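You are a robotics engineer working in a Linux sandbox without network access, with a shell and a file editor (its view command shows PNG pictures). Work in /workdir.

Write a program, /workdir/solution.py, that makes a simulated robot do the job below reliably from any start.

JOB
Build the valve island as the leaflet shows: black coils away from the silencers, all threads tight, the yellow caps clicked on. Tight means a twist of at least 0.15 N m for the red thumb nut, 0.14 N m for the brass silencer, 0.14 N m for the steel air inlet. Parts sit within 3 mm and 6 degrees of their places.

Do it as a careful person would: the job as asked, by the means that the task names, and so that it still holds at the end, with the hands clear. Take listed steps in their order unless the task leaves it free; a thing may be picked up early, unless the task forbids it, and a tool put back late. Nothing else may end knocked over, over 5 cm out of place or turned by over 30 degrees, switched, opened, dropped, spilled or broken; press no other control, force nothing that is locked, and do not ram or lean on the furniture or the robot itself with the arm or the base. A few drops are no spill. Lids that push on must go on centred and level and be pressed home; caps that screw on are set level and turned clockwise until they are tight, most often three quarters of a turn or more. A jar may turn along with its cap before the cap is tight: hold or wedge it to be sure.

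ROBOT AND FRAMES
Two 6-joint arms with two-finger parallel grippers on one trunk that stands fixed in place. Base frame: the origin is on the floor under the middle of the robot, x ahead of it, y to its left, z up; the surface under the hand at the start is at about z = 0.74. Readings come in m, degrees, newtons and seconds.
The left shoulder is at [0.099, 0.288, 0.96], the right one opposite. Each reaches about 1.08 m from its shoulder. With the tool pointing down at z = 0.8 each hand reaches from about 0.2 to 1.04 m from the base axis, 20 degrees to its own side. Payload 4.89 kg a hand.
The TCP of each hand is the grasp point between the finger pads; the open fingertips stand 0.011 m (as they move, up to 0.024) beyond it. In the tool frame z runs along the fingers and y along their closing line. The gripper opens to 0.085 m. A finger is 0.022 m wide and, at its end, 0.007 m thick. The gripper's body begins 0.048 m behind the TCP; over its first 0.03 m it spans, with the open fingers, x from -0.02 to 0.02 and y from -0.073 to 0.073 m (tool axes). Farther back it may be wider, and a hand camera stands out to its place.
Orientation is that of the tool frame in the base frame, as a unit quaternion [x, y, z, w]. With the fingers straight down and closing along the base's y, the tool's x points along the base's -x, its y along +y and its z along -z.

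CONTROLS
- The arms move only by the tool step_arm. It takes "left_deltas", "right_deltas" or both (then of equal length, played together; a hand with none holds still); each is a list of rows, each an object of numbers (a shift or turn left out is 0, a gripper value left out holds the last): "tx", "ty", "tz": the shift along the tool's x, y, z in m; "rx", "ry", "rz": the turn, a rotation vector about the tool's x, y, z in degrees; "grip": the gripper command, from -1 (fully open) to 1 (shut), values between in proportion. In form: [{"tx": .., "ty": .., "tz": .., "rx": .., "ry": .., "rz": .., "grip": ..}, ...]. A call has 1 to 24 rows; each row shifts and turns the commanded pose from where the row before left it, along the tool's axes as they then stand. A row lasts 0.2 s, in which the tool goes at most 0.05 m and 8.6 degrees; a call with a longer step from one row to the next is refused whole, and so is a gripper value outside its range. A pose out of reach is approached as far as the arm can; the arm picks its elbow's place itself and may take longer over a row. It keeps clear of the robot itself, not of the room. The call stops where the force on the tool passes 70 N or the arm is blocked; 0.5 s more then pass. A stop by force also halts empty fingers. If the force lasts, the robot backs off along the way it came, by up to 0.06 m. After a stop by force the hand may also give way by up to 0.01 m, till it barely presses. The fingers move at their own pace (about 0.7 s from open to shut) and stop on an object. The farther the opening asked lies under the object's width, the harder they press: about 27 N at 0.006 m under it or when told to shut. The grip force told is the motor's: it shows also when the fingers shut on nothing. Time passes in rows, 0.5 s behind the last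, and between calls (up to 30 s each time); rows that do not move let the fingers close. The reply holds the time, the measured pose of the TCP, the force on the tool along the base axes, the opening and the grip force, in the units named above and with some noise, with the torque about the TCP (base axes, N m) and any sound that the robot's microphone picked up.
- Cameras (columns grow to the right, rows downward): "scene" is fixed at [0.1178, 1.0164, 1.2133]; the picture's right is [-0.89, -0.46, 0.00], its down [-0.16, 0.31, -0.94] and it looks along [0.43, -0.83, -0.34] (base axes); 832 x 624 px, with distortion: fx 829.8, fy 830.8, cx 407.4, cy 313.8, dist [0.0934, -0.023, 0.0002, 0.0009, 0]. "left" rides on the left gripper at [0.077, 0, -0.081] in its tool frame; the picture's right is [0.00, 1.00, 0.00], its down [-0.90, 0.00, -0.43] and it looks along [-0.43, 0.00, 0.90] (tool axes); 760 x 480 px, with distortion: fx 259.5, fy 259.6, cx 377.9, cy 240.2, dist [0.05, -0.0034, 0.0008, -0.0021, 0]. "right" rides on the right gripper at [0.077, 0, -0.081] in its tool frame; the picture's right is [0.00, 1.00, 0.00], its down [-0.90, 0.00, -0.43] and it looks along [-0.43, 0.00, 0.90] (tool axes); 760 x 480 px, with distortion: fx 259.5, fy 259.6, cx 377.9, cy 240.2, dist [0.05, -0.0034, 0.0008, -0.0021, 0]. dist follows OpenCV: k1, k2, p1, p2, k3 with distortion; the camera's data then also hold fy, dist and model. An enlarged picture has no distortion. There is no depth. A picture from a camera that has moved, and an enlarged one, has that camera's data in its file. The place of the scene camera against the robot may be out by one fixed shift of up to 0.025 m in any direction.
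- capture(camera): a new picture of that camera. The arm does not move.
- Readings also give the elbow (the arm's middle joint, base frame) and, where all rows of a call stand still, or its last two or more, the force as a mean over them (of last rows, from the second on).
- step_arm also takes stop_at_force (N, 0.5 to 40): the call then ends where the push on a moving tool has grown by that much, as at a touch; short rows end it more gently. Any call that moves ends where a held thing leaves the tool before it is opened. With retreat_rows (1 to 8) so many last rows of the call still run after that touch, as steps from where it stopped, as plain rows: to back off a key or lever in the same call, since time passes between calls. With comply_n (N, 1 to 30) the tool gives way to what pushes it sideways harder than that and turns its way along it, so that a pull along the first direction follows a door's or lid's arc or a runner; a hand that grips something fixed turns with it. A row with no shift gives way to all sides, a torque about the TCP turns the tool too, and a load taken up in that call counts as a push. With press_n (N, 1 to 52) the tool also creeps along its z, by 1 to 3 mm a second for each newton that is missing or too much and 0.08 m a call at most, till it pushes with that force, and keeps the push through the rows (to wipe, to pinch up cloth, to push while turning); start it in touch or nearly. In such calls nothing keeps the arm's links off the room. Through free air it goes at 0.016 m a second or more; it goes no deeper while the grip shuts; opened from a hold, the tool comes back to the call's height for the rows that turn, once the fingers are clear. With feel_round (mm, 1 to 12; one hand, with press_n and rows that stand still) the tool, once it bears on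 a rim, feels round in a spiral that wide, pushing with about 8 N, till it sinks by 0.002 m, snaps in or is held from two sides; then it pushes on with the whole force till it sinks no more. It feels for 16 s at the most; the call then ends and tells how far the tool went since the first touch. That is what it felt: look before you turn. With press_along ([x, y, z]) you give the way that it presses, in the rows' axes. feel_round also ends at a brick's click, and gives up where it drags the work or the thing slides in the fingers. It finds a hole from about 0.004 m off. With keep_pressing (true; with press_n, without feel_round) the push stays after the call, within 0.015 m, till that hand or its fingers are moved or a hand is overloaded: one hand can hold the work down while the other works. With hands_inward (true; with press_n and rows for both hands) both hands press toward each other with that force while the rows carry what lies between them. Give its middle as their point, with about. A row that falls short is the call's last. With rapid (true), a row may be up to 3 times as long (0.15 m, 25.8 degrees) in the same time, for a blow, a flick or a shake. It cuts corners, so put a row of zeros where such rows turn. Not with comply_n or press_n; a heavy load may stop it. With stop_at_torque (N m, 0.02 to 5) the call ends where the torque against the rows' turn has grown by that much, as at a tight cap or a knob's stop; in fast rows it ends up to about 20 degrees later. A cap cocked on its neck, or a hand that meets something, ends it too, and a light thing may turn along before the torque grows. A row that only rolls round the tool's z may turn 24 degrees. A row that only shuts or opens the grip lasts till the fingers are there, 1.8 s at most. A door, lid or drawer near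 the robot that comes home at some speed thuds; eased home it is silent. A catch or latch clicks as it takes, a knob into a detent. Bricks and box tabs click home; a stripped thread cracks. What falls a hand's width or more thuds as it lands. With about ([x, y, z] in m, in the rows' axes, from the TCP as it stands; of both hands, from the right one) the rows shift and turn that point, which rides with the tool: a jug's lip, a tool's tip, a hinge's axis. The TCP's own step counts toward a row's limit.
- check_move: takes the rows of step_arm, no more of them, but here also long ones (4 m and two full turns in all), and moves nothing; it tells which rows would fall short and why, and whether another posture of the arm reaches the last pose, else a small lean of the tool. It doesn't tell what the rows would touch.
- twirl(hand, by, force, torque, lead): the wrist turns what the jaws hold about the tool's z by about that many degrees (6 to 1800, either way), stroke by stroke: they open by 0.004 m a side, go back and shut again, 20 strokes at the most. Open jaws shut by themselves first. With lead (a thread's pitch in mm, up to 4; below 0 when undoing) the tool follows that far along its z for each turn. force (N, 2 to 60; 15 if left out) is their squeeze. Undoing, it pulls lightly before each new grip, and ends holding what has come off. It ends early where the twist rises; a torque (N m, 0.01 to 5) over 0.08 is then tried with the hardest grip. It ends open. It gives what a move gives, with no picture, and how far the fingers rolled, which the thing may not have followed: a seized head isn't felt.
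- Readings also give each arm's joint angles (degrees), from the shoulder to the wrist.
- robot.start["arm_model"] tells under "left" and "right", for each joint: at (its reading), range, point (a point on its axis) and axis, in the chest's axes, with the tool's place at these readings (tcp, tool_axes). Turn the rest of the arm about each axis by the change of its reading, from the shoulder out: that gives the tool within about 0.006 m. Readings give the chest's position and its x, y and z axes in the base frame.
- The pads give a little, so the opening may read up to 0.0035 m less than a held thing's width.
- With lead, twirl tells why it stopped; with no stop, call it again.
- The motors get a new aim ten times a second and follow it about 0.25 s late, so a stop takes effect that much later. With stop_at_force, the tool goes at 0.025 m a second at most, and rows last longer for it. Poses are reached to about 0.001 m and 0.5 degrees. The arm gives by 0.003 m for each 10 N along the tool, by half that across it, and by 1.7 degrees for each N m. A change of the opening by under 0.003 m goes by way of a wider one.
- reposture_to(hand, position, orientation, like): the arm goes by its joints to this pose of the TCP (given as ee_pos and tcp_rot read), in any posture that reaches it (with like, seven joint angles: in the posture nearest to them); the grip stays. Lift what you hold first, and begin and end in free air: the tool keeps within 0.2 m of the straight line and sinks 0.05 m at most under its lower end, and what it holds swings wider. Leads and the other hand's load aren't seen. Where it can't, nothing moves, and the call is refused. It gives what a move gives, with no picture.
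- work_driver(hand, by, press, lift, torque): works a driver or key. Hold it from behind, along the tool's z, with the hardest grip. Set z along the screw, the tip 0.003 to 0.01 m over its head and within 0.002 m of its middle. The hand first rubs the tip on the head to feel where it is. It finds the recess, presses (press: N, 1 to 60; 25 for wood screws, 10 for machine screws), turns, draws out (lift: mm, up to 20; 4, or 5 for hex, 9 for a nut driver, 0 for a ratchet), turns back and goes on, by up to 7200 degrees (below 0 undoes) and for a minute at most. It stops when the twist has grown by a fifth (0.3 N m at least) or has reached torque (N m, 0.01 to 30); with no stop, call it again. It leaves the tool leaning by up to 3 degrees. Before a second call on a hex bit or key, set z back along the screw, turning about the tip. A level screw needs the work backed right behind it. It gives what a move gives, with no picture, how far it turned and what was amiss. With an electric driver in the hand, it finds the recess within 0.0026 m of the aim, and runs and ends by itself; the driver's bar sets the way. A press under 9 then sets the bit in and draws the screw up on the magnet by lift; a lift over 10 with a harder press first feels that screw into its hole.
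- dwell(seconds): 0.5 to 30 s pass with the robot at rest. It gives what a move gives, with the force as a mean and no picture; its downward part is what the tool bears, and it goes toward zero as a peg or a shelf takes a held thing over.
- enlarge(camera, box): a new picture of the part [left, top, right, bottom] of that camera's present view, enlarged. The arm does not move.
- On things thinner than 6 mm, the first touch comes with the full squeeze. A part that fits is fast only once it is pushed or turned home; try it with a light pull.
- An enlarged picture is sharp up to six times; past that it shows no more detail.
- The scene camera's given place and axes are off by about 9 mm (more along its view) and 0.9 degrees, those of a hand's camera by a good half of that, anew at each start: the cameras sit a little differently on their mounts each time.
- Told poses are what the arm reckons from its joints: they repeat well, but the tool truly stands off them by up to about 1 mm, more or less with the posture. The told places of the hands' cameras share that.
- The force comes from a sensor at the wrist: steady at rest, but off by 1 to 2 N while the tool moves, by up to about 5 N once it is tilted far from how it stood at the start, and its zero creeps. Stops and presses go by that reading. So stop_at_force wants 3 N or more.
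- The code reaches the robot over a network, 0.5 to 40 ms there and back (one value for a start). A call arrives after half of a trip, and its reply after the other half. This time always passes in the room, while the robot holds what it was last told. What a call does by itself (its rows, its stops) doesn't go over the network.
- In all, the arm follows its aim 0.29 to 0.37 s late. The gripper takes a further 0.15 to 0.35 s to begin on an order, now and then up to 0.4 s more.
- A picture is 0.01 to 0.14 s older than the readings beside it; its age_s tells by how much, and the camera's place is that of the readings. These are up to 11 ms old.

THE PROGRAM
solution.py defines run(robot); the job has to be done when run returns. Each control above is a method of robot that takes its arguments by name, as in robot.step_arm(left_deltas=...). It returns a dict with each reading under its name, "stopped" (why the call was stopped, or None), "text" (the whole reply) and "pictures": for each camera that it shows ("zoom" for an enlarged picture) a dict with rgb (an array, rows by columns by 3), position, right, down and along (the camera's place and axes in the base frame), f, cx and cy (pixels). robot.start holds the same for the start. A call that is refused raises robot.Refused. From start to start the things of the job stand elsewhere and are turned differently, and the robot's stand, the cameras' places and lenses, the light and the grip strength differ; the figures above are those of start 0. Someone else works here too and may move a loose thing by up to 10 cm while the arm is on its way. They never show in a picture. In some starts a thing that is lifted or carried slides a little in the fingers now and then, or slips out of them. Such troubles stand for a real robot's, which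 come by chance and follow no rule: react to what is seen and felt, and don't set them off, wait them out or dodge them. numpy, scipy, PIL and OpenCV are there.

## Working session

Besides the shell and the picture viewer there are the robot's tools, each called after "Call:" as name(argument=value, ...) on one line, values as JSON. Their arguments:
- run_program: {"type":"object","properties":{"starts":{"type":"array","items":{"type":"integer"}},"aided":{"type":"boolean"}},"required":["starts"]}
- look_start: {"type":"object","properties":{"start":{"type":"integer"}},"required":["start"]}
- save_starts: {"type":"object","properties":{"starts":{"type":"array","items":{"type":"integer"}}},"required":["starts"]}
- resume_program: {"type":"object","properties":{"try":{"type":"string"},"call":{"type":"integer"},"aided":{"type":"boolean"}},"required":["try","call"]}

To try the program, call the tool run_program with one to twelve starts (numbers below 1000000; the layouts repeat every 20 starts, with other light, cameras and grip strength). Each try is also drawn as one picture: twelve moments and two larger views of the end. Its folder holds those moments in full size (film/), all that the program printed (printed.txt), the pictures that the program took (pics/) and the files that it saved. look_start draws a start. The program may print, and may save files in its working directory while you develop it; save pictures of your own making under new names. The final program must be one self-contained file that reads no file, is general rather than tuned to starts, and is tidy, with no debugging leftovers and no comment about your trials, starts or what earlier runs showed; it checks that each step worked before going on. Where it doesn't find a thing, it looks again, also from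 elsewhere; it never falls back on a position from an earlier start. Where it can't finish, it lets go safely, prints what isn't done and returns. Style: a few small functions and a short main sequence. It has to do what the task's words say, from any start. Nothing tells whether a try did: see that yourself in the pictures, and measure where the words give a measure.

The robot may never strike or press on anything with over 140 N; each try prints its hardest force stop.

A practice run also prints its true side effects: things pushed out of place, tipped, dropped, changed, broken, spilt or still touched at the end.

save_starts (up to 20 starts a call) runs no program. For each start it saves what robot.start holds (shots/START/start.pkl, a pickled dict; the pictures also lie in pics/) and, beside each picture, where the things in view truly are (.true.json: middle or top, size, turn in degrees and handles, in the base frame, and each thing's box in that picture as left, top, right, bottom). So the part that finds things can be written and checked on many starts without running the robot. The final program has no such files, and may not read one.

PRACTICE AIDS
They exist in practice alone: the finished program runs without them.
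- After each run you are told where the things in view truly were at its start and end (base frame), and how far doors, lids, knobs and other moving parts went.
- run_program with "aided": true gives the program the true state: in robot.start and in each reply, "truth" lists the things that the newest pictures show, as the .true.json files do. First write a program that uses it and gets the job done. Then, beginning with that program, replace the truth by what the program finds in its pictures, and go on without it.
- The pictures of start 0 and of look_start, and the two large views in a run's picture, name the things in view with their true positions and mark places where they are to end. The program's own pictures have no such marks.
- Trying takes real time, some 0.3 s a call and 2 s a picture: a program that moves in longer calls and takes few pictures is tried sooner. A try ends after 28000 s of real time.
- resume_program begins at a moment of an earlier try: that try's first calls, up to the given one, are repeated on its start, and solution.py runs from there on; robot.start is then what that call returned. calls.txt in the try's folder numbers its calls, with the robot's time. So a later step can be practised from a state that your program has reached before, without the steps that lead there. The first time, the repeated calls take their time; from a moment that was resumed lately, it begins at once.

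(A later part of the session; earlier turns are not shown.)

```bash
cd /workdir && cat src/a_geometry.py src/b_parts.py
```

```text
"""Builds the valve island of the leaflet: fittings, gaskets, blocks, clamp bar, thumb nuts, signal caps.

Every thing is described by a few convex solids. The same description serves to find the thing in the
hand cameras' pictures, to fit its pose there, and to keep the gripper clear of it.
Poses are 4 x 4 matrices in metres; the shapes are written in millimetres.
"""
from dataclasses import dataclass, field
from functools import cached_property, lru_cache
from itertools import chain, islice, product

import cv2
import numpy as np
from numpy.linalg import inv, norm
from scipy.optimize import least_squares, linprog
from scipy.spatial import ConvexHull
from scipy.spatial.transform import Rotation

MM = 0.001
TABLE = 0.74
UP = np.array([0.0, 0.0, 1.0])


# ---------------------------------------------------------------- poses

def frame(position=(0, 0, 0), axes=None):
    pose = np.eye(4)
    pose[:3, 3] = position
    if axes is not None:
        pose[:3, :3] = axes
    return pose


def shift(x=0.0, y=0.0, z=0.0):
    return frame((x, y, z))


def spin(vector):
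    """Turn by a rotation vector in radians."""
    return frame(axes=cv2.Rodrigues(np.asarray(vector, float))[0])


def turn(x=0.0, y=0.0, z=0.0):
    """Turn by a rotation vector in degrees."""
    return spin(np.radians([x, y, z]))


def swing(old, new):
    """The smallest turn that takes one direction to another."""
    axis = np.cross(old, new)
    return spin(unit(axis) * np.arctan2(norm(axis), np.dot(old, new)))


def carry(pose, points):
    return np.asarray(points) @ pose[:3, :3].T + pose[:3, 3]


def unit(vectors):
    return vectors / (norm(vectors, axis=-1, keepdims=True) + 1e-12)


def heading(vector):
    return np.degrees(np.arctan2(vector[1], vector[0]))


def angle_between(first, second):
    return np.degrees(Rotation.from_matrix(first[:3, :3].T @ second[:3, :3]).magnitude())


def tilt(pose):
    return np.degrees(np.arccos(np.clip(pose[2, 2], -1, 1)))


def apart(first, second):
    return norm(first[:3, 3] - second[:3, 3])


# ---------------------------------------------------------------- shapes

class Solid:
    """The convex hull of some points, in one paint."""

    def __init__(self, points, paint):
        self.points, self.paint = np.asarray(points, float), paint
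        self.hull = ConvexHull(self.points)
        self.planes = np.unique(self.hull.equations.round(6), axis=0)
        self.middle = self.points.mean(0)
        self.radius = norm(self.points - self.middle, axis=1).max()

    def distance(self, points):
        """Negative inside; never more than the true distance."""
        return (points @ self.planes[:, :3].T + self.planes[:, 3]).max(1)

    def hides(self, eye, points):
        room = -(self.planes[:, :3] @ eye + self.planes[:, 3] + 0.2 * MM)
        rate = (points - eye) @ self.planes[:, :3].T + 1e-12
        enter = np.where(rate < 0, room / rate, 0).max(1)
        return enter < np.where(rate > 0, room / rate, 1).min(1).clip(max=1)

    @cached_property
    def edges(self):
        """Rows of point, direction, the two faces' normals and length, all along the edges."""
        normals, rows = self.hull.equations[:, :3], []
        for face, k in product(range(len(normals)), range(3)):
            other = self.hull.neighbors[face, k]
            if other > face and normals[face] @ normals[other] < 0.9999:
                a, b = self.points[np.delete(self.hull.simplices[face], k)]
                count = int(np.ceil(norm(b - a) / (2.5 * MM)))
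                rows += [[*(a + (b - a) * (i + 0.5) / count), *unit(b - a), *normals[face], *normals[other],
                          norm(b - a) / count] for i in range(count)]
        return np.array(rows)

    @cached_property
    def skin(self):
        """Rows of point and normal, strewn over the faces."""
        a, b, c = self.points[self.hull.simplices].transpose(1, 0, 2)
        areas = np.cumsum(norm(np.cross(b - a, c - a), axis=1) / 2)
        order = np.arange(int(areas[-1] / (3 * MM) ** 2) + 1) + 0.5
        face = np.searchsorted(areas, order / len(order) * areas[-1])
        u, v = np.sqrt(order * 0.7548777 % 1)[:, None], (order * 0.5698403 % 1)[:, None]
        points = a[face] * (1 - u) + b[face] * u * (1 - v) + c[face] * u * v
        return np.hstack([points, self.hull.equations[face, :3]])


def box(x, y, z, paint):
    return Solid(np.array(list(product(x, y, z))) * MM, paint)


def lathe(profile, paint, x=0, y=0):
    """A round solid from (radius, height) pairs."""
    ring = np.exp(2j * np.pi * np.arange(24) / 24) * 1.004
    return Solid(np.array([(x + r * p.real, y + r * p.imag, z) for r, z in profile for p in ring]) * MM, paint)


def disc(radius, x, y, z, paint=None):
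    """A round mark or the mouth of a hole."""
    return lathe([(radius, z - 0.05), (radius, z + 0.05)], paint, x, y)


class Model:
    """Solids that move as one; screens are other solids that may hide them."""

    def __init__(self, solids, screens=()):
        self.solids, self.screens = solids, screens
        self.points = np.vstack([s.points for s in solids])
        self.middle = (self.points.min(0) + self.points.max(0)) / 2
        self.radius = norm(self.points - self.middle, axis=1).max()

    @cached_property
    def edges(self):
        return np.vstack([s.edges for s in self.solids])

    @cached_property
    def skin(self):
        return np.vstack([s.skin for s in self.solids])

    @cached_property
    def paints(self):
        return np.concatenate([[s.paint or ""] * len(s.skin) for s in self.solids])

    @cached_property
    def cloud(self):
        return np.vstack([self.edges[:, :3], self.skin[:, :3]])

    def distance(self, points):
        return np.min([solid.distance(points) for solid in self.solids], axis=0)

    def seen(self, eye, points):
        rays, seen = unit(points - eye), np.ones(len(points), bool)
        for solid in (*self.solids, *self.screens):
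            if solid.hull.volume > (2 * MM) ** 3:
                towards = solid.middle - eye
                near = np.flatnonzero(towards @ towards - (rays @ towards) ** 2 < solid.radius ** 2)
                seen[near] &= ~solid.hides(eye, points[near])
        return seen

    def outline(self, pose, eye, most=900):
        """Points on the edges that show from eye, the direction across each, and the length each stands for."""
        eye = carry(inv(pose), eye)
        points, along, left, right, length = np.split(self.edges, [3, 6, 9, 12], axis=1)
        facing = ((eye - points) * left).sum(1) > 0, ((eye - points) * right).sum(1) > 0
        crease = (left * right).sum(1) < 0.75
        keep = np.flatnonzero((facing[0] != facing[1]) | (facing[0] & crease))
        keep = keep[::len(keep) // most + 1]
        keep = keep[self.seen(eye, points[keep])]
        across = np.cross(along[keep], unit(eye - points[keep]))
        return carry(pose, points[keep]), unit(across) @ pose[:3, :3].T, length[keep, 0] * norm(across, axis=1)

    def faces(self, pose, eye, most=250):
        """Points on the painted faces that show from eye, their paints, and how squarely they show."""
        eye = carry(inv(pose), eye)
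        facing = (unit(eye - self.skin[:, :3]) * self.skin[:, 3:]).sum(1)
        keep = np.flatnonzero((facing > 0.1) & (self.paints != ""))
        keep = keep[::len(keep) // most + 1]
        keep = keep[self.seen(eye, self.skin[keep, :3])]
        return carry(pose, self.skin[keep, :3]), self.paints[keep], facing[keep]


class Heights:
    """The height of whatever stands on each square millimetre of the table."""
    CORNER, SIZE = np.array([0.1, -0.9]), (1200, 1800)

    def __init__(self, things):
        self.maps = {0: np.full(self.SIZE, TABLE, np.float32)}
        for thing in things:
            for solid in thing.kind.solids:
                self.draw(solid, thing.pose)

    def draw(self, solid, pose):
        rows, columns = self.cells(carry(pose, solid.points))
        patch = np.s_[rows.min():rows.max() + 1, columns.min():columns.max() + 1]
        planes = solid.planes @ inv(pose) + (0, 0, 1e-9, -0.3 * MM)
        levels = -((np.dstack(np.mgrid[patch]) * MM + self.CORNER) @ planes[:, :2].T + planes[:, 3]) / planes[:, 2]
        top, bottom = levels[..., planes[:, 2] > 0].min(2), levels[..., planes[:, 2] < 0].max(2)
        self.maps[0][patch] = np.maximum(self.maps[0][patch], np.where(top > bottom, top - 0.3 * MM, 0))

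    def cells(self, points):
        return tuple(((points[:, :2] - self.CORNER) / MM).round().astype(int).clip(0, np.subtract(self.SIZE, 1)).T)

    def under(self, points, margin=0):
        """The greatest height within margin (mm) of each point."""
        if margin not in self.maps:
            shape = cv2.MORPH_ELLIPSE if margin < 6 else cv2.MORPH_RECT
            self.maps[margin] = cv2.dilate(self.maps[0], cv2.getStructuringElement(shape, (2 * margin + 1,) * 2))
        return self.maps[margin][self.cells(points)]

    def clear(self, points, margin, above=0.0):
        return (points[:, 2] > self.under(points, margin) + above).all()

    def settled(self, model, pose):
        """The pose after the model has sunk, or risen, to rest on what is under it."""
        middle, points = carry(pose, model.middle), carry(pose, model.cloud)
        points = points[points[:, 2] < points[:, 2].min() + 0.002]
        levers = np.column_stack([points[:, :2] - middle[:2], np.ones(len(points))])
        x, y, z = linprog((0, 0, 1), -levers, points[:, 2] - self.under(points), bounds=[(-0.3, 0.3)] * 3).x
        return frame(middle + UP * z) @ spin((y, -x, 0)) @ frame(-middle) @ pose


# ---------------------------------------------------------------- the things of the job

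@dataclass(eq=False)
class Kind:
    """A sort of thing. Its own frame has z up and the origin under its middle."""
    name: str
    solids: list
    paint: str                  # the colour that gives it away
    rests: tuple = ()           # turns into the ways it can lie, besides upright
    repeat: int = 360           # it looks the same after this turn about its z; 0 if it is round
    flips: bool = False         # top and bottom are alike
    holds: tuple = ()           # grips from above, best first: turn of the jaws, width, offset and height of the tips
    core: float = 0             # height of the point that a slanting grip must cover
    entry: float = 0            # how far above its place it first meets its pins
    thread: float = 0           # how much of that way it has to be screwed
    pitch: float = 0

    def __post_init__(self):
        self.model = Model(self.solids)

    def resting(self, rest):
        """The pose in which it lies that way, with its middle over the origin."""
        middle = carry(rest, self.model.middle)
        return shift(-middle[0], -middle[1], -carry(rest, self.model.points)[:, 2].min()) @ rest


@dataclass(eq=False)
class Thing:
    kind: Kind
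    pose: np.ndarray
    score: float = 0.0

    @property
    def middle(self):
        return carry(self.pose, self.kind.model.middle)

    @property
    def cloud(self):
        return carry(self.pose, self.kind.model.cloud)

    @cached_property
    def solids(self):
        return [Solid(carry(self.pose, solid.points), solid.paint) for solid in self.kind.solids]

    def contains(self, point, margin=0.003):
        return self.kind.model.distance(carry(inv(self.pose), [point]))[0] < margin


STATIONS = (-72, -36, 0, 36, 72)
STUDS, STUD_ROW = (-110, 110), -12
NIPPLES, NIPPLE_ROW = (-70, 0, 70), -74
COIL_PIN = 24
RIBS = (-100, -50, 0, 50, 100)
ON_A_SIDE = (turn(y=90), turn(y=-90), turn(y=180))
ROLLED = (turn(x=90), turn(x=180))


def block(name, paint, repeat, *solids):
    foot = [box((-9.7, 9.7), (-35.7, 35.7), (0, 12.6), "metal"), *[disc(3.2, 0, y, 0) for y in (-22, 22)]]
    return Kind(name, [*solids, *foot], paint, ON_A_SIDE, repeat, core=15, entry=9,
                holds=((90, 72, 0, 12), (90, 72, 0, 19), (0, 20, 0, 23), (0, 20, 12, 23), (0, 20, -12, 23)))


def body(start, end, paint):
    return box((-9.7, 9.7), (start, end), (12.6, 29.7), paint)


def valve(name, paint):
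    return block(name, paint, 360, body(-35.6, 11.8, paint), body(11.8, 35.6, "grey"),
                 disc(3.45, 0, -29, 31), lathe([(4, 29.7), (4, 37), (2.8, 39)], "metal", 0, COIL_PIN))


def all_round(width, *heights):
    return tuple((yaw, width, 0, z) for z in heights for yaw in range(0, 180, 15))


PORTS = Model([disc(3.35, x, y, 28) for x in STATIONS for y in (-11, 0, 11)])
MANIFOLD = Kind("manifold", [
    box((-123.5, 123.5), (-91.5, 43.5), (0, 28), "metal"), *PORTS.solids,
    *[lathe([(2.4, 28), (2.4, 40.8), (1.5, 42)], None, x, y) for x in STATIONS for y in (-22, 22)],
    *[lathe([(2.7, 28), (3, 68), (3, 88), (2, 89.5)], None, x, STUD_ROW) for x in STUDS],
    *[lathe([(4.75, 28), (4.75, 35), (4, 37)], "brass", x, NIPPLE_ROW) for x in NIPPLES],
    *[box((x - 4, x + 4), (-99, -92), (9, 19), None) for x in STATIONS]], "metal")
GASKET_MAT = Kind("gasket mat", [box((-110, 110), (-125, 125), (0, 8), "grey"),
                                 *[box((-86, -24), (y - 6, y + 6), (8, 17), None) for y in RIBS]], "grey")
PEG_MAT = Kind("peg mat", [
    box((-130, 130), (-115, 115), (0, 8), "grey"),
    *[lathe([(2.4, 8), (2.4, 13.5), (1.5, 15)], None, x, y) for x in (-60, 0, 60) for y in (-35, 25, 85)]], "grey")
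LEAFLET = Kind("leaflet", [Solid(np.array([(x, y, z) for x, z in ((0, 0), (144, 260), (170, 0))
                                           for y in (-210, 210)]) * MM, "paper")], "paper")
# Each fixture with the solids that it is known by, and the middle of the area where it may stand.
FIXTURES = ((GASKET_MAT, [GASKET_MAT.solids[0], *[box((-91, -19), (y - 10, y + 10), (17, 22), "green") for y in RIBS]],
             (0.7, 0.3, TABLE)),
            (PEG_MAT, PEG_MAT.solids, (0.7, -0.28, TABLE)),
            (LEAFLET, [box((0, 6), (-210, 210), (0, 0.5), "paper")], (0.9, 0.05, TABLE)))

GASKET = Kind("gasket", [box((-9.9, 9.9), (-35.9, 35.9), (0.2, 4.8), "green"),
                         *[disc(3.2, 0, y, z) for y in (-22, -11, 0, 11, 22) for z in (0.2, 4.8)]], "green",
              (turn(x=30), turn(x=55), turn(y=35), turn(y=90)), 180, True, core=4, entry=14,
              holds=(*[(0, 20, y, 0.5) for y in (0, 9, -9, 18, -18)], *[(90, 72, x, 0.5) for x in (0, 5, -5)]))
RED_VALVE, BLUE_VALVE = valve("red valve", "red"), valve("blue valve", "blue")
BLANK = block("blanking block", "grey", 180, body(-35.6, 35.6, "grey"))
BAR = Kind("clamp bar", [box((-6.85, 6.85), (-119.8, 119.8), (0.15, 11.85), "teal"),
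                         *[disc(3.6, 0, y, z) for y in STUDS for z in (0.15, 11.85)]],
           "teal", (turn(y=90),), 180, True, core=7, entry=26.5,
           holds=tuple((0, 14, side * y, z) for z, y in ((2, 18), (2, 0), (2, 36), (6, 18), (6, 0), (6, 36), (2, 60),
                                                         (2, 85), (7.5, 0), (7.5, 18)) for side in (1, -1)))
SILENCER = Kind("silencer", [lathe([(11, 11.2), (8, 31)], "brass"), lathe([(12.2, 0), (12.2, 11.2)], "brass"),
                             disc(5, 0, 0, 0)], "brass", ROLLED, 0, core=8, entry=9, thread=4.5, pitch=1.5, holds=all_round(24, 3, 6))
INLET = Kind("air inlet", [lathe([(8.5, 24.9), (8.5, 28.7)], "blue"), lathe([(12.1, 0), (12.1, 11.4)], "metal"),
                           lathe([(9, 11.4), (9, 24.9)], "metal"), disc(3.9, 0, 0, 28.7), disc(5, 0, 0, 0)],
             "blue", ROLLED, 0, core=8, entry=9, thread=4.5, pitch=1.5, holds=all_round(24, 3, 6))
NUT = Kind("thumb nut", [lathe([(11.7, 4), (11.7, 12.9)], "red"), lathe([(7, 0), (7, 4)], "red"),
                         disc(3.3, 0, 0, 12.9), disc(3.3, 0, 0, 0)],
           "red", (turn(x=25), turn(x=50), *ROLLED), 0, core=9, entry=14.5, thread=5.7, pitch=1, holds=all_round(24, 3, 7.5))
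CAP = Kind("signal cap", [lathe([(8.9, 0), (8.9, 19.7), (5, 21.8)], "yellow"), lathe([(5, 21.8), (4.2, 25)], "yellow"),
                          disc(4.2, 0, 0, 0)], "yellow", ROLLED, 0, core=11, entry=9, holds=all_round(18, 5, 10))
LOOKALIKES = {"green": "teal", "teal": "green", "yellow": "brass"}
TELLTALES = {"green": [GASKET], "teal": [BAR], "red": [RED_VALVE, NUT], "blue": [BLUE_VALVE, INLET],
             "yellow": [SILENCER, CAP], "grey": [BLANK], "pale": [BLANK]}

# The leaflet's steps: each part with its place on the manifold.
JOB = [Thing(kind, shift(x * MM, y * MM, z * MM) @ turn(z=90 * (kind is BAR))) for kind, x, y, z in (
    *[(kind, x, NIPPLE_ROW, 28) for kind, x in zip((SILENCER, INLET, SILENCER), NIPPLES)],
    *[(GASKET, x, 0, 28) for x in STATIONS],
    *[(kind, x, 0, 33) for kind, x in zip((BLUE_VALVE, RED_VALVE, BLANK, BLUE_VALVE, RED_VALVE), STATIONS)],
    (BAR, 0, STUD_ROW, 63),
    *[(NUT, x, STUD_ROW, 75) for x in STUDS],
    *[(CAP, x, COIL_PIN, 63) for x in STATIONS if x])]


# ---------------------------------------------------------------- the gripper

WIDE_OPEN = 85
DOWN = turn(y=180)


def fingertip(opening):
    """How far the fingertips stand beyond the TCP at this opening."""
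    return np.sqrt(0.0575 ** 2 - (opening / 2 - 0.0057) ** 2) - 0.033


@lru_cache(maxsize=None)
def fingers(opening_mm):
    """Fingers, links and palm in the tool frame."""
    gap, tip = opening_mm / 2, fingertip(opening_mm * MM) / MM
    outlines = [(11, [(gap, tip), (gap + 7.5, tip), (gap + 7.5, tip - 38), (gap, tip - 38)]),
                (11, [(gap, tip - 6), (gap + 12, tip - 6), (gap + 14, tip - 9), (gap + 14, tip - 38), (gap, tip - 38)]),
                (16, [(gap, tip - 33), (gap + 14, tip - 33), (gap + 33, tip - 38), (gap + 33, tip - 50),
                      (66, -58), (66, -88), (10, -80)]),
                (20, [(gap, tip - 52), (gap + 12, tip - 52), (22, -80), (6, -80)]),
                (20, [(0, -48), (24, -48), (42, -75), (42, -92), (0, -92)])]
    return Model([Solid(np.array([(x, side * y, z) for x in (-half, half) for y, z in outline]) * MM, None)
                  for half, outline in outlines for side in (-1, 1)])


WRIST = Model([lathe([(38, -90), (45, -180), (62, -200), (62, -300)], None),
               box((30, 100), (-15, 15), (-118, -72), None), box((-55, -30), (-20, 20), (-116, -74), None)])


@lru_cache(maxsize=None)
def hand_cloud(opening_mm):
    jaws = fingers(opening_mm)
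    leading = jaws.skin[:, 5] > 0.1
    return np.vstack([jaws.edges[:, :3], jaws.skin[leading, :3], jaws.skin[~leading, :3][::3], WRIST.cloud[::12]])
```

```bash
cd /workdir && cat src/c_vision.py src/d_hand.py
```

```text
# ---------------------------------------------------------------- pictures

TABLE_BLUE = np.array([0.822, 1.0, 1.195])
FREE = np.array([0.02, 0.02, 0.01, 0.3, 0.3, 0.3])      # how far a fit may shift (m) and turn (rad) a thing
RESTING = np.array([0.02, 0.02, 0.002, 0.1, 0.1, 0.3])
FLAT = np.array([0.02, 0.02, 1e-5, 1e-5, 1e-5, 0.3])
ON_A_PIN = np.array([0.0003, 0.0003, 0.01, 1e-5, 1e-5, 1e-5])
IN_HAND = np.array([0.004, 0.0003, 0.002, 0.01, 0.15, 0.01])


def ramp(values, low, high):
    return np.clip((values - low) / (high - low), 0, 1)


def paint_match(rgb, paint):
    """From 0 to 1: how well white-balanced colours agree with a paint."""
    mean = rgb.mean(-1) + 4
    red, blue = (rgb[..., 0] - rgb[..., 1]) / mean, (rgb[..., 2] - rgb[..., 1]) / mean
    if paint == "red":
        return ramp(red + blue, 0.1, 0.3) * ramp(red, 0.1, 0.25)
    if paint == "blue":
        return ramp(0.524 * red + 0.476 * blue, 0.035, 0.075) * ramp(blue - red, 0.15, 0.3)
    if paint in ("green", "teal"):
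        greener = ramp(blue / np.minimum(red, -0.01), 0.35, 0.55)
        return ramp(-red, 0.22, 0.36) * ramp(-blue, -0.1, 0) * (greener if paint == "green" else 1 - greener)
    if paint in ("yellow", "brass"):
        browner = ramp(-red / np.minimum(blue, -0.01), 0.3, 0.5)
        warm = ramp(-blue, 0.15, 0.35) * ramp(red, -0.1, 0) * ramp(red + blue, 0.3, 0.1)
        return warm * (0.6 + 0.4 * (browner if paint == "brass" else 1 - browner))
    tint = ramp(abs(red + blue), 0.16, 0.08)
    if paint == "paper":
        return tint * ramp(red - blue, 0.02, 0.08)
    return tint * ramp(abs(blue - red), *((0.6, 0.45) if paint == "metal" else (0.25, 0.13)))


class View:
    """A picture with its pinhole camera; clear marks the pixels that are not covered by the gripper."""

    def __init__(self, rgb, clear, pose, focal, centre):
        self.rgb, self.clear, self.pose, self.focal, self.centre = rgb, clear, pose, focal, np.array(centre)

    @property
    def eye(self):
        return self.pose[:3, 3]

    def project(self, points):
        seen = (points - self.eye) @ self.pose[:3, :3]
        return seen[..., :2] / np.maximum(seen[..., 2:], 1e-3) * self.focal + self.centre

    def cast(self, pixels, height):
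        """Where the rays of these pixels reach that height."""
        flat = (np.asarray(pixels, float) - self.centre) / self.focal
        rays = flat @ self.pose[:3, :2].T + self.pose[:3, 2]
        return self.eye + rays * (height - self.eye[2]) / rays[..., 2:]

    def pixel_size(self, point):
        return (point - self.eye) @ self.pose[:3, 2] / self.focal

    def sample(self, image, points):
        pixels = self.project(points).astype(np.float32).reshape(len(points), -1, 2)
        return cv2.remap(image, pixels, None, cv2.INTER_LINEAR).reshape(points.shape[:-1] + image.shape[2:])

    def shows(self, points):
        return self.sample(self.clear, points) == 255

    def share(self, thing):
        """How much of the thing is in view."""
        return self.shows(carry(thing.pose, thing.kind.model.edges[::7, :3])).mean()

    def colours(self, points):
        return self.sample(self.rgb, points)

    def cover(self, mask, solids, pose, value, margin):
        """Draws the solids' silhouettes into the mask, wider by the margin (pixels)."""
        for solid in solids:
            outline = cv2.convexHull(self.project(carry(pose, solid.points)).clip(-9999, 9999).astype(np.int32))
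            cv2.fillConvexPoly(mask, outline, value)
            cv2.polylines(mask, [outline], True, value, 2 * margin + 1)

    def outline(self, model, pose, most=900):
        """The model's outline; edges that fall on one line of the picture share their weight."""
        points, across, length = model.outline(pose, self.eye, most)
        flat = self.project(points) * self.pixel_size(points.mean(0))
        ways = unit(self.project(points + across * MM) - self.project(points))
        gaps = flat[:, None] - flat
        close = np.exp(-((gaps * ways).sum(2) / (0.8 * MM)) ** 2 - (gaps ** 2).sum(2) / (5 * MM) ** 2)
        return points, across, length / (close @ length + 2 * MM)

    def edge_offsets(self, points, across, reach):
        """For each point, how far across lies the likeliest edge, and how plain it is (0 to 1)."""
        pixel = self.pixel_size(points.mean(0))
        steps = np.arange(-int(reach / pixel) - 3, int(reach / pixel) + 4) * pixel
        colours = self.colours(points[:, None] + across[:, None] * steps[:, None])
        slope = norm(colours[:, 2:] - colours[:, :-2], axis=2) / (colours.mean((1, 2))[:, None] + 30)
        before, here, after, steps = slope[:, :-2], slope[:, 1:-1], slope[:, 2:], steps[2:-2]
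        plain = here ** 2 / (here ** 2 + 0.08 ** 2) * (here >= before) * (here > after)
        best = (plain * here ** 0.3 * np.exp(-(steps / max(reach, pixel)) ** 2)).argmax(1)
        before, here, after, plain = (a[np.arange(len(best)), best] for a in (before, here, after, plain))
        between = 0.5 * (after - before) / np.maximum(2 * here - before - after, 1e-6)
        return steps[best] + between.clip(-0.5, 0.5) * pixel, plain


def refine(model, pose, views, freedom=FREE, reach=0.004, axes=np.eye(3)):
    """Moves the pose till the model's edges lie on those in the views. Freedom is along and about the axes."""
    moved = np.zeros(6)
    for reach in np.geomspace(reach, 0.0006, 8):
        middle, rows, offsets, weights = carry(pose, model.middle), [], [], []
        for view in views:
            points, across, length = model.outline(pose, view.eye, 3000)
            offset, plain = view.edge_offsets(points, across, reach)
            rows.append(np.hstack([across @ axes, np.cross(points - middle, across) @ axes]))
            offsets.append(offset)
            weights.append(plain * view.shows(points) * length / 0.01 / (view.pixel_size(middle) + reach / 4) ** 2)
        rows, offsets, weights, step = np.vstack(rows), np.hstack(offsets), np.hstack(weights), np.zeros(6)
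        for _ in range(4):
            weighted = rows.T * weights / (1 + ((offsets - rows @ step) / (reach / 2)) ** 2) ** 2
            step = np.linalg.solve(weighted @ rows + np.diag(freedom ** -2), weighted @ offsets - moved / freedom ** 2)
        moved += step
        pose = frame(middle + axes @ step[:3]) @ spin(axes @ step[3:]) @ frame(-middle) @ pose
    return pose


def agreement(model, pose, view):
    """From 0 to 1: how well edges and colours bear the pose out; and the share of the model that is in view."""
    points, across, length = view.outline(model, pose)
    shown = length * view.shows(points)
    if shown.sum() < 0.08 * length.sum():
        return 0.0, 0.0
    slack = max(0.7 * MM, view.pixel_size(points.mean(0)))
    offset, plain = view.edge_offsets(points, across, slack)
    edges = np.average(plain * np.exp(-0.5 * (offset / slack) ** 2), weights=shown)
    points, paints, facing = model.faces(pose, view.eye)
    colours, facing = view.colours(points), facing * view.shows(points)
    matches = [np.average(paint_match(colours[paints == paint], paint), weights=facing[paints == paint])
               for paint in set(paints) if np.count_nonzero(facing[paints == paint]) > 4]
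    return edges * np.mean(matches or 0), shown.sum() / length.sum()


def score(model, pose, views, enough=0.7):
    """The mean agreement, marked down if less than enough of the model is in view."""
    values, shares = np.transpose([agreement(model, pose, view) for view in views])
    return values @ shares / max(shares.sum(), enough)


class TopView(View):
    """Views redrawn as seen straight down from eye, true at one height; where they overlap, the first wins."""

    def __init__(self, views, eye, middle, half, pixel):
        size, focal = int(2 * half / pixel), (eye[2] - middle[2]) / pixel
        centre = size / 2 + (eye - middle)[:2] * (1, -1) / pixel
        super().__init__(np.zeros((size, size, 3), np.float32), np.zeros((size, size), np.uint8),
                         frame(eye, np.diag([1.0, -1.0, -1.0])), focal, centre)
        ground = self.cast(np.dstack(np.meshgrid(np.arange(size), np.arange(size))), middle[2])
        self.pixel, self.maps = pixel, {}
        source = np.zeros((size, size), np.uint8)
        for number, view in enumerate(views, 1):
            new = view.shows(ground) & (source == 0)
            smooth = cv2.GaussianBlur(view.rgb, (0, 0), 0.4 * pixel / view.pixel_size(middle).clip(0.1 * MM))
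            self.rgb[new], source[new] = view.sample(smooth, ground)[new], number
        self.clear[(source > 0) & (cv2.morphologyEx(source, cv2.MORPH_GRADIENT, np.ones((3, 3))) == 0)] = 255

    def map(self, key):
        """For a paint, where it is; for a number, where edges cross that eighth of a half turn."""
        if key not in self.maps:
            if isinstance(key, str):
                found = paint_match(self.rgb, key)
            else:
                c, s = np.float32([np.cos(key * np.pi / 8), np.sin(key * np.pi / 8)])
                dx, dy = cv2.Sobel(self.rgb, -1, 1, 0), cv2.Sobel(self.rgb, -1, 0, 1)
                slope = (norm(c * dx + s * dy, axis=2) - norm(c * dy - s * dx, axis=2)).clip(0)
                found = cv2.GaussianBlur(slope / (slope + 0.5 * self.rgb.mean(2) + 15) * (self.clear > 0), (0, 0), 0.9)
            self.maps[key] = found.astype(np.float32) * (self.clear > 0)
        return self.maps[key]

    def tally(self, keys, points, weights, reach):
        """The weighted mean of the points' maps, for every shift of the points by up to reach pixels."""
        total = np.zeros((2 * reach + 1, 2 * reach + 1), np.float32)
        corners = self.project(points).round().astype(int).clip(reach, len(self.clear) - reach - 1) - reach
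        for key, (u, v), weight in zip(keys, corners, np.float32(weights / weights.sum())):
            total += weight * self.map(key)[v:v + len(total), u:u + len(total)]
        return total

    def best_shift(self, model, pose, reach):
        """The pose slid by up to reach to where it agrees best, and a measure of that."""
        reach = int(reach / self.pixel)
        points, across, length = self.outline(model, pose, 130 if model.radius < 0.1 else 500)
        ways = self.project(points + across * MM) - self.project(points)
        eighths = np.round(np.arctan2(ways[:, 1], ways[:, 0]) / np.pi * 8).astype(int) % 8
        total = self.tally(eighths.tolist(), points, length, reach)
        points, paints, facing = model.faces(pose, self.eye, 50 if model.radius < 0.1 else 200)
        share = {paint: facing[paints == paint].sum() for paint in set(paints)}
        total *= self.tally(paints.tolist(), points, facing / [share[paint] for paint in paints], reach) ** 2
        v, u = np.unravel_index(total.argmax(), total.shape)
        return total[v, u], shift((u - reach) * self.pixel, (reach - v) * self.pixel) @ pose


def guess(kind, rest, spot, reach, top, yaws=(-180, 180)):
    """The pose near the spot in which a thing that lies this way agrees best with the top view, with a measure."""
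    span = kind.repeat if tilt(rest) % 180 < 1 else 360
    turns = np.arange(yaws[0], min(yaws[1], yaws[0] + span + 0.1), np.degrees(3.5 * top.pixel / kind.model.radius))
    return max((top.best_shift(kind.model, frame(spot) @ turn(z=yaw) @ kind.resting(rest), reach) for yaw in turns),
               key=lambda found: found[0])


def search(kind, spot, reach, views, yaws=(-180, 180)):
    """The best match for a big flat thing that stands on the table within reach of the spot."""
    level = spot + UP * kind.solids[0].points[:, 2].max()
    eye = spot + 30 * UP if len(views) > 1 else views[0].eye
    top = TopView(views, eye, level, reach + kind.model.radius * 1.2 + 0.01, 2 * MM)
    return fitted(Thing(kind, guess(kind, np.eye(4), spot, reach, top, yaws)[1]), views, FLAT, 0.008)


def identify(kind, spot, views, floor):
    """The best match near the spot for a part of this kind, in any way that it may rest on the floor there."""
    pixel, reach = np.clip(kind.model.radius / 30, MM, 2 * MM), kind.model.radius * 0.6 + 0.015
    views, spot = nearest_first(views, spot)[:3], np.r_[spot[:2], floor.under(spot[None])]
    level = spot + UP * kind.solids[0].points[:, 2].max()
    top = TopView(views, views[0].eye, level, reach + kind.model.radius * 1.2 + 0.02, pixel)
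    guesses = [guess(kind, rest, spot, reach, top) for rest in (np.eye(4), *kind.rests)]
    poses = [pose for measure, pose in guesses if measure >= 0.6 * max(found[0] for found in guesses)]
    for pose in poses[:]:
        settled = floor.settled(kind.model, pose)
        if apart(settled, pose) > 0.002:
            poses.append(top.best_shift(kind.model, settled, 0.012)[1])
    found = max((fitted(Thing(kind, pose), views, RESTING, 4 * pixel) for pose in poses), key=likelihood)
    return leaned(found, views, floor) if norm(views[0].eye - spot) < 0.3 else found


def leaned(thing, views, floor):
    """The thing, tipped about for as long as that mends a poor fit: it may lean on something."""
    while 0.25 < thing.score < 0.72:
        middle = thing.middle
        moves = [*(frame(middle) @ turn(*angles) @ frame(-middle) for angles in np.vstack([np.eye(3), -np.eye(3)]) * 8),
                 *(frame(unit(views[0].eye - middle) * nearer) for nearer in (0.004, -0.004))]
        fits = [fitted(Thing(thing.kind, move @ thing.pose), views, FREE, 0.003) for move in moves]
        fits = [fit for fit in fits if fit.score > thing.score + 0.03 and floor.clear(fit.cloud, 0, -0.003)]
        if not fits:
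            break
        thing = best(fits)
    return thing


def nearest_first(views, spot):
    """The views in the order of how well they show the spot and what is round it."""
    ring = spot + np.array(list(product((-0.04, 0, 0.04), (-0.04, 0, 0.04), (0.0, 0.03))))
    return sorted(views, key=lambda view: norm(view.eye - spot) - view.shows(ring).mean())


def best(things):
    return max(things, key=lambda thing: thing.score)


def likelihood(thing):
    """Things seldom stand on their heads."""
    return thing.score * (0.75 if tilt(thing.pose) > 135 else 1)


def fitted(thing, views, freedom, reach=0.004, axes=np.eye(3), enough=0.7):
    views = [view for view in views if view.share(thing) > 0.2] or views
    pose = refine(thing.kind.model, thing.pose, views, freedom, reach, axes)
    if not thing.kind.repeat:       # of a round thing's equal poses, the one with a level y
        pose = frame(pose[:3, 3]) @ turn(z=heading(pose[:, 2])) @ turn(y=tilt(pose))
    return Thing(thing.kind, pose, score(thing.kind.model, pose, views, enough))


def blobs(view, paint, free):
    """The middle pixels of the patches in this paint, largest first."""
    pixel = (view.eye[2] - TABLE) / view.focal
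    match, least = paint_match(view.rgb, paint), 0.008 if paint in ("grey", "pale") else 0.002
    if paint == "pale":
        light, side = cv2.GaussianBlur(view.rgb[..., 1], (0, 0), 1.5), int(0.04 / pixel)
        match *= cv2.morphologyEx(light, cv2.MORPH_TOPHAT, np.ones((side, side))) > 0.12 * light
    patches = cv2.morphologyEx((match > 0.45) * free, cv2.MORPH_OPEN, np.ones((int(least / pixel) + 1,) * 2))
    _, _, stats, middles = cv2.connectedComponentsWithStats(patches)
    areas = stats[1:, cv2.CC_STAT_AREA] * pixel ** 2
    return [middles[i + 1] for i in np.argsort(-areas) if areas[i] > 5e-5 + 4 * least ** 2]


# ---------------------------------------------------------------- an arm

TIGHT = 0.22                    # N m, with a margin over what the job asks for


class Setback(Exception):
    """A step did not work out."""


def camera_pose(picture):
    axes = np.column_stack([picture["right"], picture["down"], picture["along"]])
    return frame(picture["position"], Rotation.from_matrix(axes).as_matrix())


def white_balance(rgb):
    """The gains that give the table, the bluest large surface in view, its known tint."""
    colours = cv2.blur(rgb, (5, 5))[::4, ::4].reshape(-1, 3) + 1.0
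    colours = colours[colours.sum(1) > 120]
    blueness = colours[:, 2] / colours[:, 0]
    table = colours[blueness > np.percentile(blueness, 65)]
    return np.float32(TABLE_BLUE / np.median(table / table[:, 1:2], 0))


def row(step):
    values = [*step[:3, 3], *Rotation.from_matrix(step[:3, :3]).as_rotvec(degrees=True)]
    return dict(zip(("tx", "ty", "tz", "rx", "ry", "rz"), map(float, values)))


class Hand:
    """One arm with its gripper and its camera."""

    def __init__(self, robot, side):
        self.robot, self.side, self.reading = robot, side, robot.start
        self.outward = 1 if side == "left" else -1
        self.base = np.add(robot.start["chest position"], robot.start["arm_model"][side]["point"][0])
        self.lens = robot.start["pictures"][side]
        self.gains, self.size = white_balance(self.lens["rgb"]), np.array(self.lens["rgb"].shape[1::-1])
        self.mount = self.told_mount = inv(self.pose) @ camera_pose(self.lens)
        self.load = None            # the thing in the jaws, with its pose in the tool frame
        self.came_from = self.pose
        self.failed_grips = []      # tool poses that are not to be tried again while there are others

    @property
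    def pose(self):
        return frame(self.told("ee_pos"), Rotation.from_quat(self.told("tcp_rot")).as_matrix())

    @property
    def opening(self):
        """In whole millimetres."""
        return round(self.told("opening") / MM)

    @property
    def cloud(self):
        """Points on the hand and on its load, in the tool frame."""
        points = hand_cloud(self.opening)
        return np.vstack([points, self.load.cloud]) if self.load else points

    def told(self, name):
        return self.reading[f"{self.side}_{name}"]

    def heard(self, sound):
        return any(line.startswith("heard") and sound in line for line in self.reading["text"].splitlines())

    def call(self, control, **arguments):
        try:
            return getattr(self.robot, control)(**arguments)
        except self.robot.Refused as refusal:
            raise Setback(f"{control} was refused: {refusal}") from None

    def holds(self):
        return self.load and self.told("opening") > 0.008 and "left the tool" not in (self.reading["stopped"] or "")

    def wrist(self, pose):
        """Whether the arm can take this pose, and the angle of its last joint there."""
        along = pose[:3, 2]
        centre = pose[:3, 3] - 0.2425 * along - self.base
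        azimuth = np.arctan2(centre[1], centre[0]) + self.outward * np.arcsin(0.134 / max(norm(centre[:2]), 0.2))
        across = np.array([-np.sin(azimuth), np.cos(azimuth), 0])
        link = unit(np.cross(along, across))
        joint = centre - 0.1 * link
        roll = np.degrees(np.arctan2(link @ pose[:3, 1], -link @ pose[:3, 0]))
        stretch = norm(joint - across * (joint @ across))
        return (0.22 < stretch < 0.815 and abs(along @ across) < 0.87 and abs(roll) < 168
                and joint[2] + self.base[2] > TABLE + 0.16 and pose[1, 3] * self.outward > -0.25), roll

    def reaches(self, pose):
        return self.wrist(pose)[0]

    def drawn_in(self, pose):
        """The pose, moved towards the shoulder till the arm reaches it."""
        inward = unit((self.base - pose[:3, 3]) * (1, 1, 0))
        poses = [frame(inward * step) @ pose for step in np.arange(0, 0.2, 0.005)]
        return next(filter(self.reaches, poses), pose)

    def path(self, start, goal, stride=0.045):
        """Poses along a straight line, turning the way that the last joint has room for."""
        lean = Rotation.from_matrix(swing(start[:3, 2], goal[:3, 2])[:3, :3]).as_rotvec()
        twist = heading((inv(spin(lean) @ start) @ goal)[:, 0])
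        twist += 360 * round((self.wrist(goal)[1] - self.wrist(start)[1] - twist) / 360)
        count = int(max(apart(start, goal) / stride, np.hypot(twist, np.degrees(norm(lean))) / 8)) + 1
        return [frame(start[:3, 3] + (goal - start)[:3, 3] * t, (spin(lean * t) @ start @ turn(z=twist * t))[:3, :3])
                for t in np.linspace(0, 1, count + 1)]

    def play(self, rows, **options):
        """Runs the rows; tells why they were stopped, if they were."""
        for first in range(0, len(rows), 24):
            self.came_from = self.pose
            self.reading = self.call("step_arm", **{f"{self.side}_deltas": rows[first:first + 24]}, **options)
            if self.load and not self.holds():
                raise Setback(f"the {self.load.kind.name} slipped out of the {self.side} hand")
            if self.reading["stopped"]:
                break
        return self.reading["stopped"]

    def move(self, goal, stride=0.045, settle=0, **options):
        poses = self.path(self.pose, goal, stride)
        return self.play([row(inv(a) @ b) for a, b in zip(poses, poses[1:])] + [{}] * settle, **options)

    def go(self, goal, settle=0):
        """Moves through free air."""
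        stopped = self.move(goal, settle=settle)
        if stopped or apart(self.pose, goal) > 0.008:
            raise Setback(f"the {self.side} arm fell short: {stopped}")

    def home_in(self, goal):
        """Goes there, and then takes out the play of the joints by halves."""
        self.go(goal)
        for _ in range(4):
            if norm((goal - self.pose)[:2, 3]) > 0.00035:
                self.play([{name: value / 2 for name, value in row(inv(self.pose) @ goal).items()}])

    def travel(self, goal, heights):
        """Goes up, across and down, by the lowest way that is clear, and comes to rest."""
        start, cloud = self.pose, self.cloud
        for rise, by_robot in product(np.arange(0, 0.25, 0.025), (False, True)):
            height = max(start[2, 3], goal[2, 3]) + rise
            stops = [self.drawn_in(shift(z=height - end[2, 3]) @ end) for end in (start, goal)]
            stops[1:1] = [shift(min(0.55 - stop[0, 3], 0)) @ stop for stop in stops] * by_robot
            poses = [pose for a, b in zip(stops, stops[1:]) for pose in self.path(a, b, 0.02)]
            if all(self.reaches(pose) and heights.clear(carry(pose, cloud), 15, 0.015) for pose in poses):
                for stop in stops:
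                    if apart(stop, self.pose) > 0.004 and apart(stop, goal) > 0.004 or angle_between(stop, self.pose) > 2:
                        self.go(stop)
                return self.go(goal, settle=2)
        raise Setback(f"no clear way for the {self.side} arm")

    def jaws(self, opening_mm):
        self.load = None
        self.play([{"grip": 1 - 2 * min(opening_mm / WIDE_OPEN, 1)}])

    def twirl(self, degrees, pitch):
        """Screws in what is between the jaws; tells whether it has come tight."""
        self.reading = self.call("twirl", hand=self.side, by=float(degrees), force=15, torque=TIGHT, lead=pitch)
        return "rose to the torque asked for" in (self.reading["stopped"] or "")

    def look(self, points=None, box=(188, 50, 568, 290)):
        """An enlarged picture of the points, or else of the box."""
        if points is not None:
            lens = View(None, None, self.pose @ self.mount, self.lens["f"], (self.lens["cx"], self.lens["cy"]))
            pixels = lens.project(points)
            box = [*(pixels.min(0) - 20).clip(0, self.size - 80), *(pixels.max(0) + 20).clip(80, self.size)]
        picture = self.call("enlarge", camera=self.side, box=[int(edge) for edge in box])["pictures"]["zoom"]
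        tool = frame(self.told("ee_pos"), (camera_pose(picture) @ inv(self.told_mount))[:3, :3])
        view = View(cv2.GaussianBlur(picture["rgb"] * self.gains, (0, 0), 0.8),
                    np.full(picture["rgb"].shape[:2], 255, np.uint8),
                    tool @ self.mount, picture["f"], (picture["cx"], picture["cy"]))
        view.tool = tool
        view.cover(view.clear, fingers(self.opening).solids, tool, 0, int(view.focal / 100) + 1)
        return view
```

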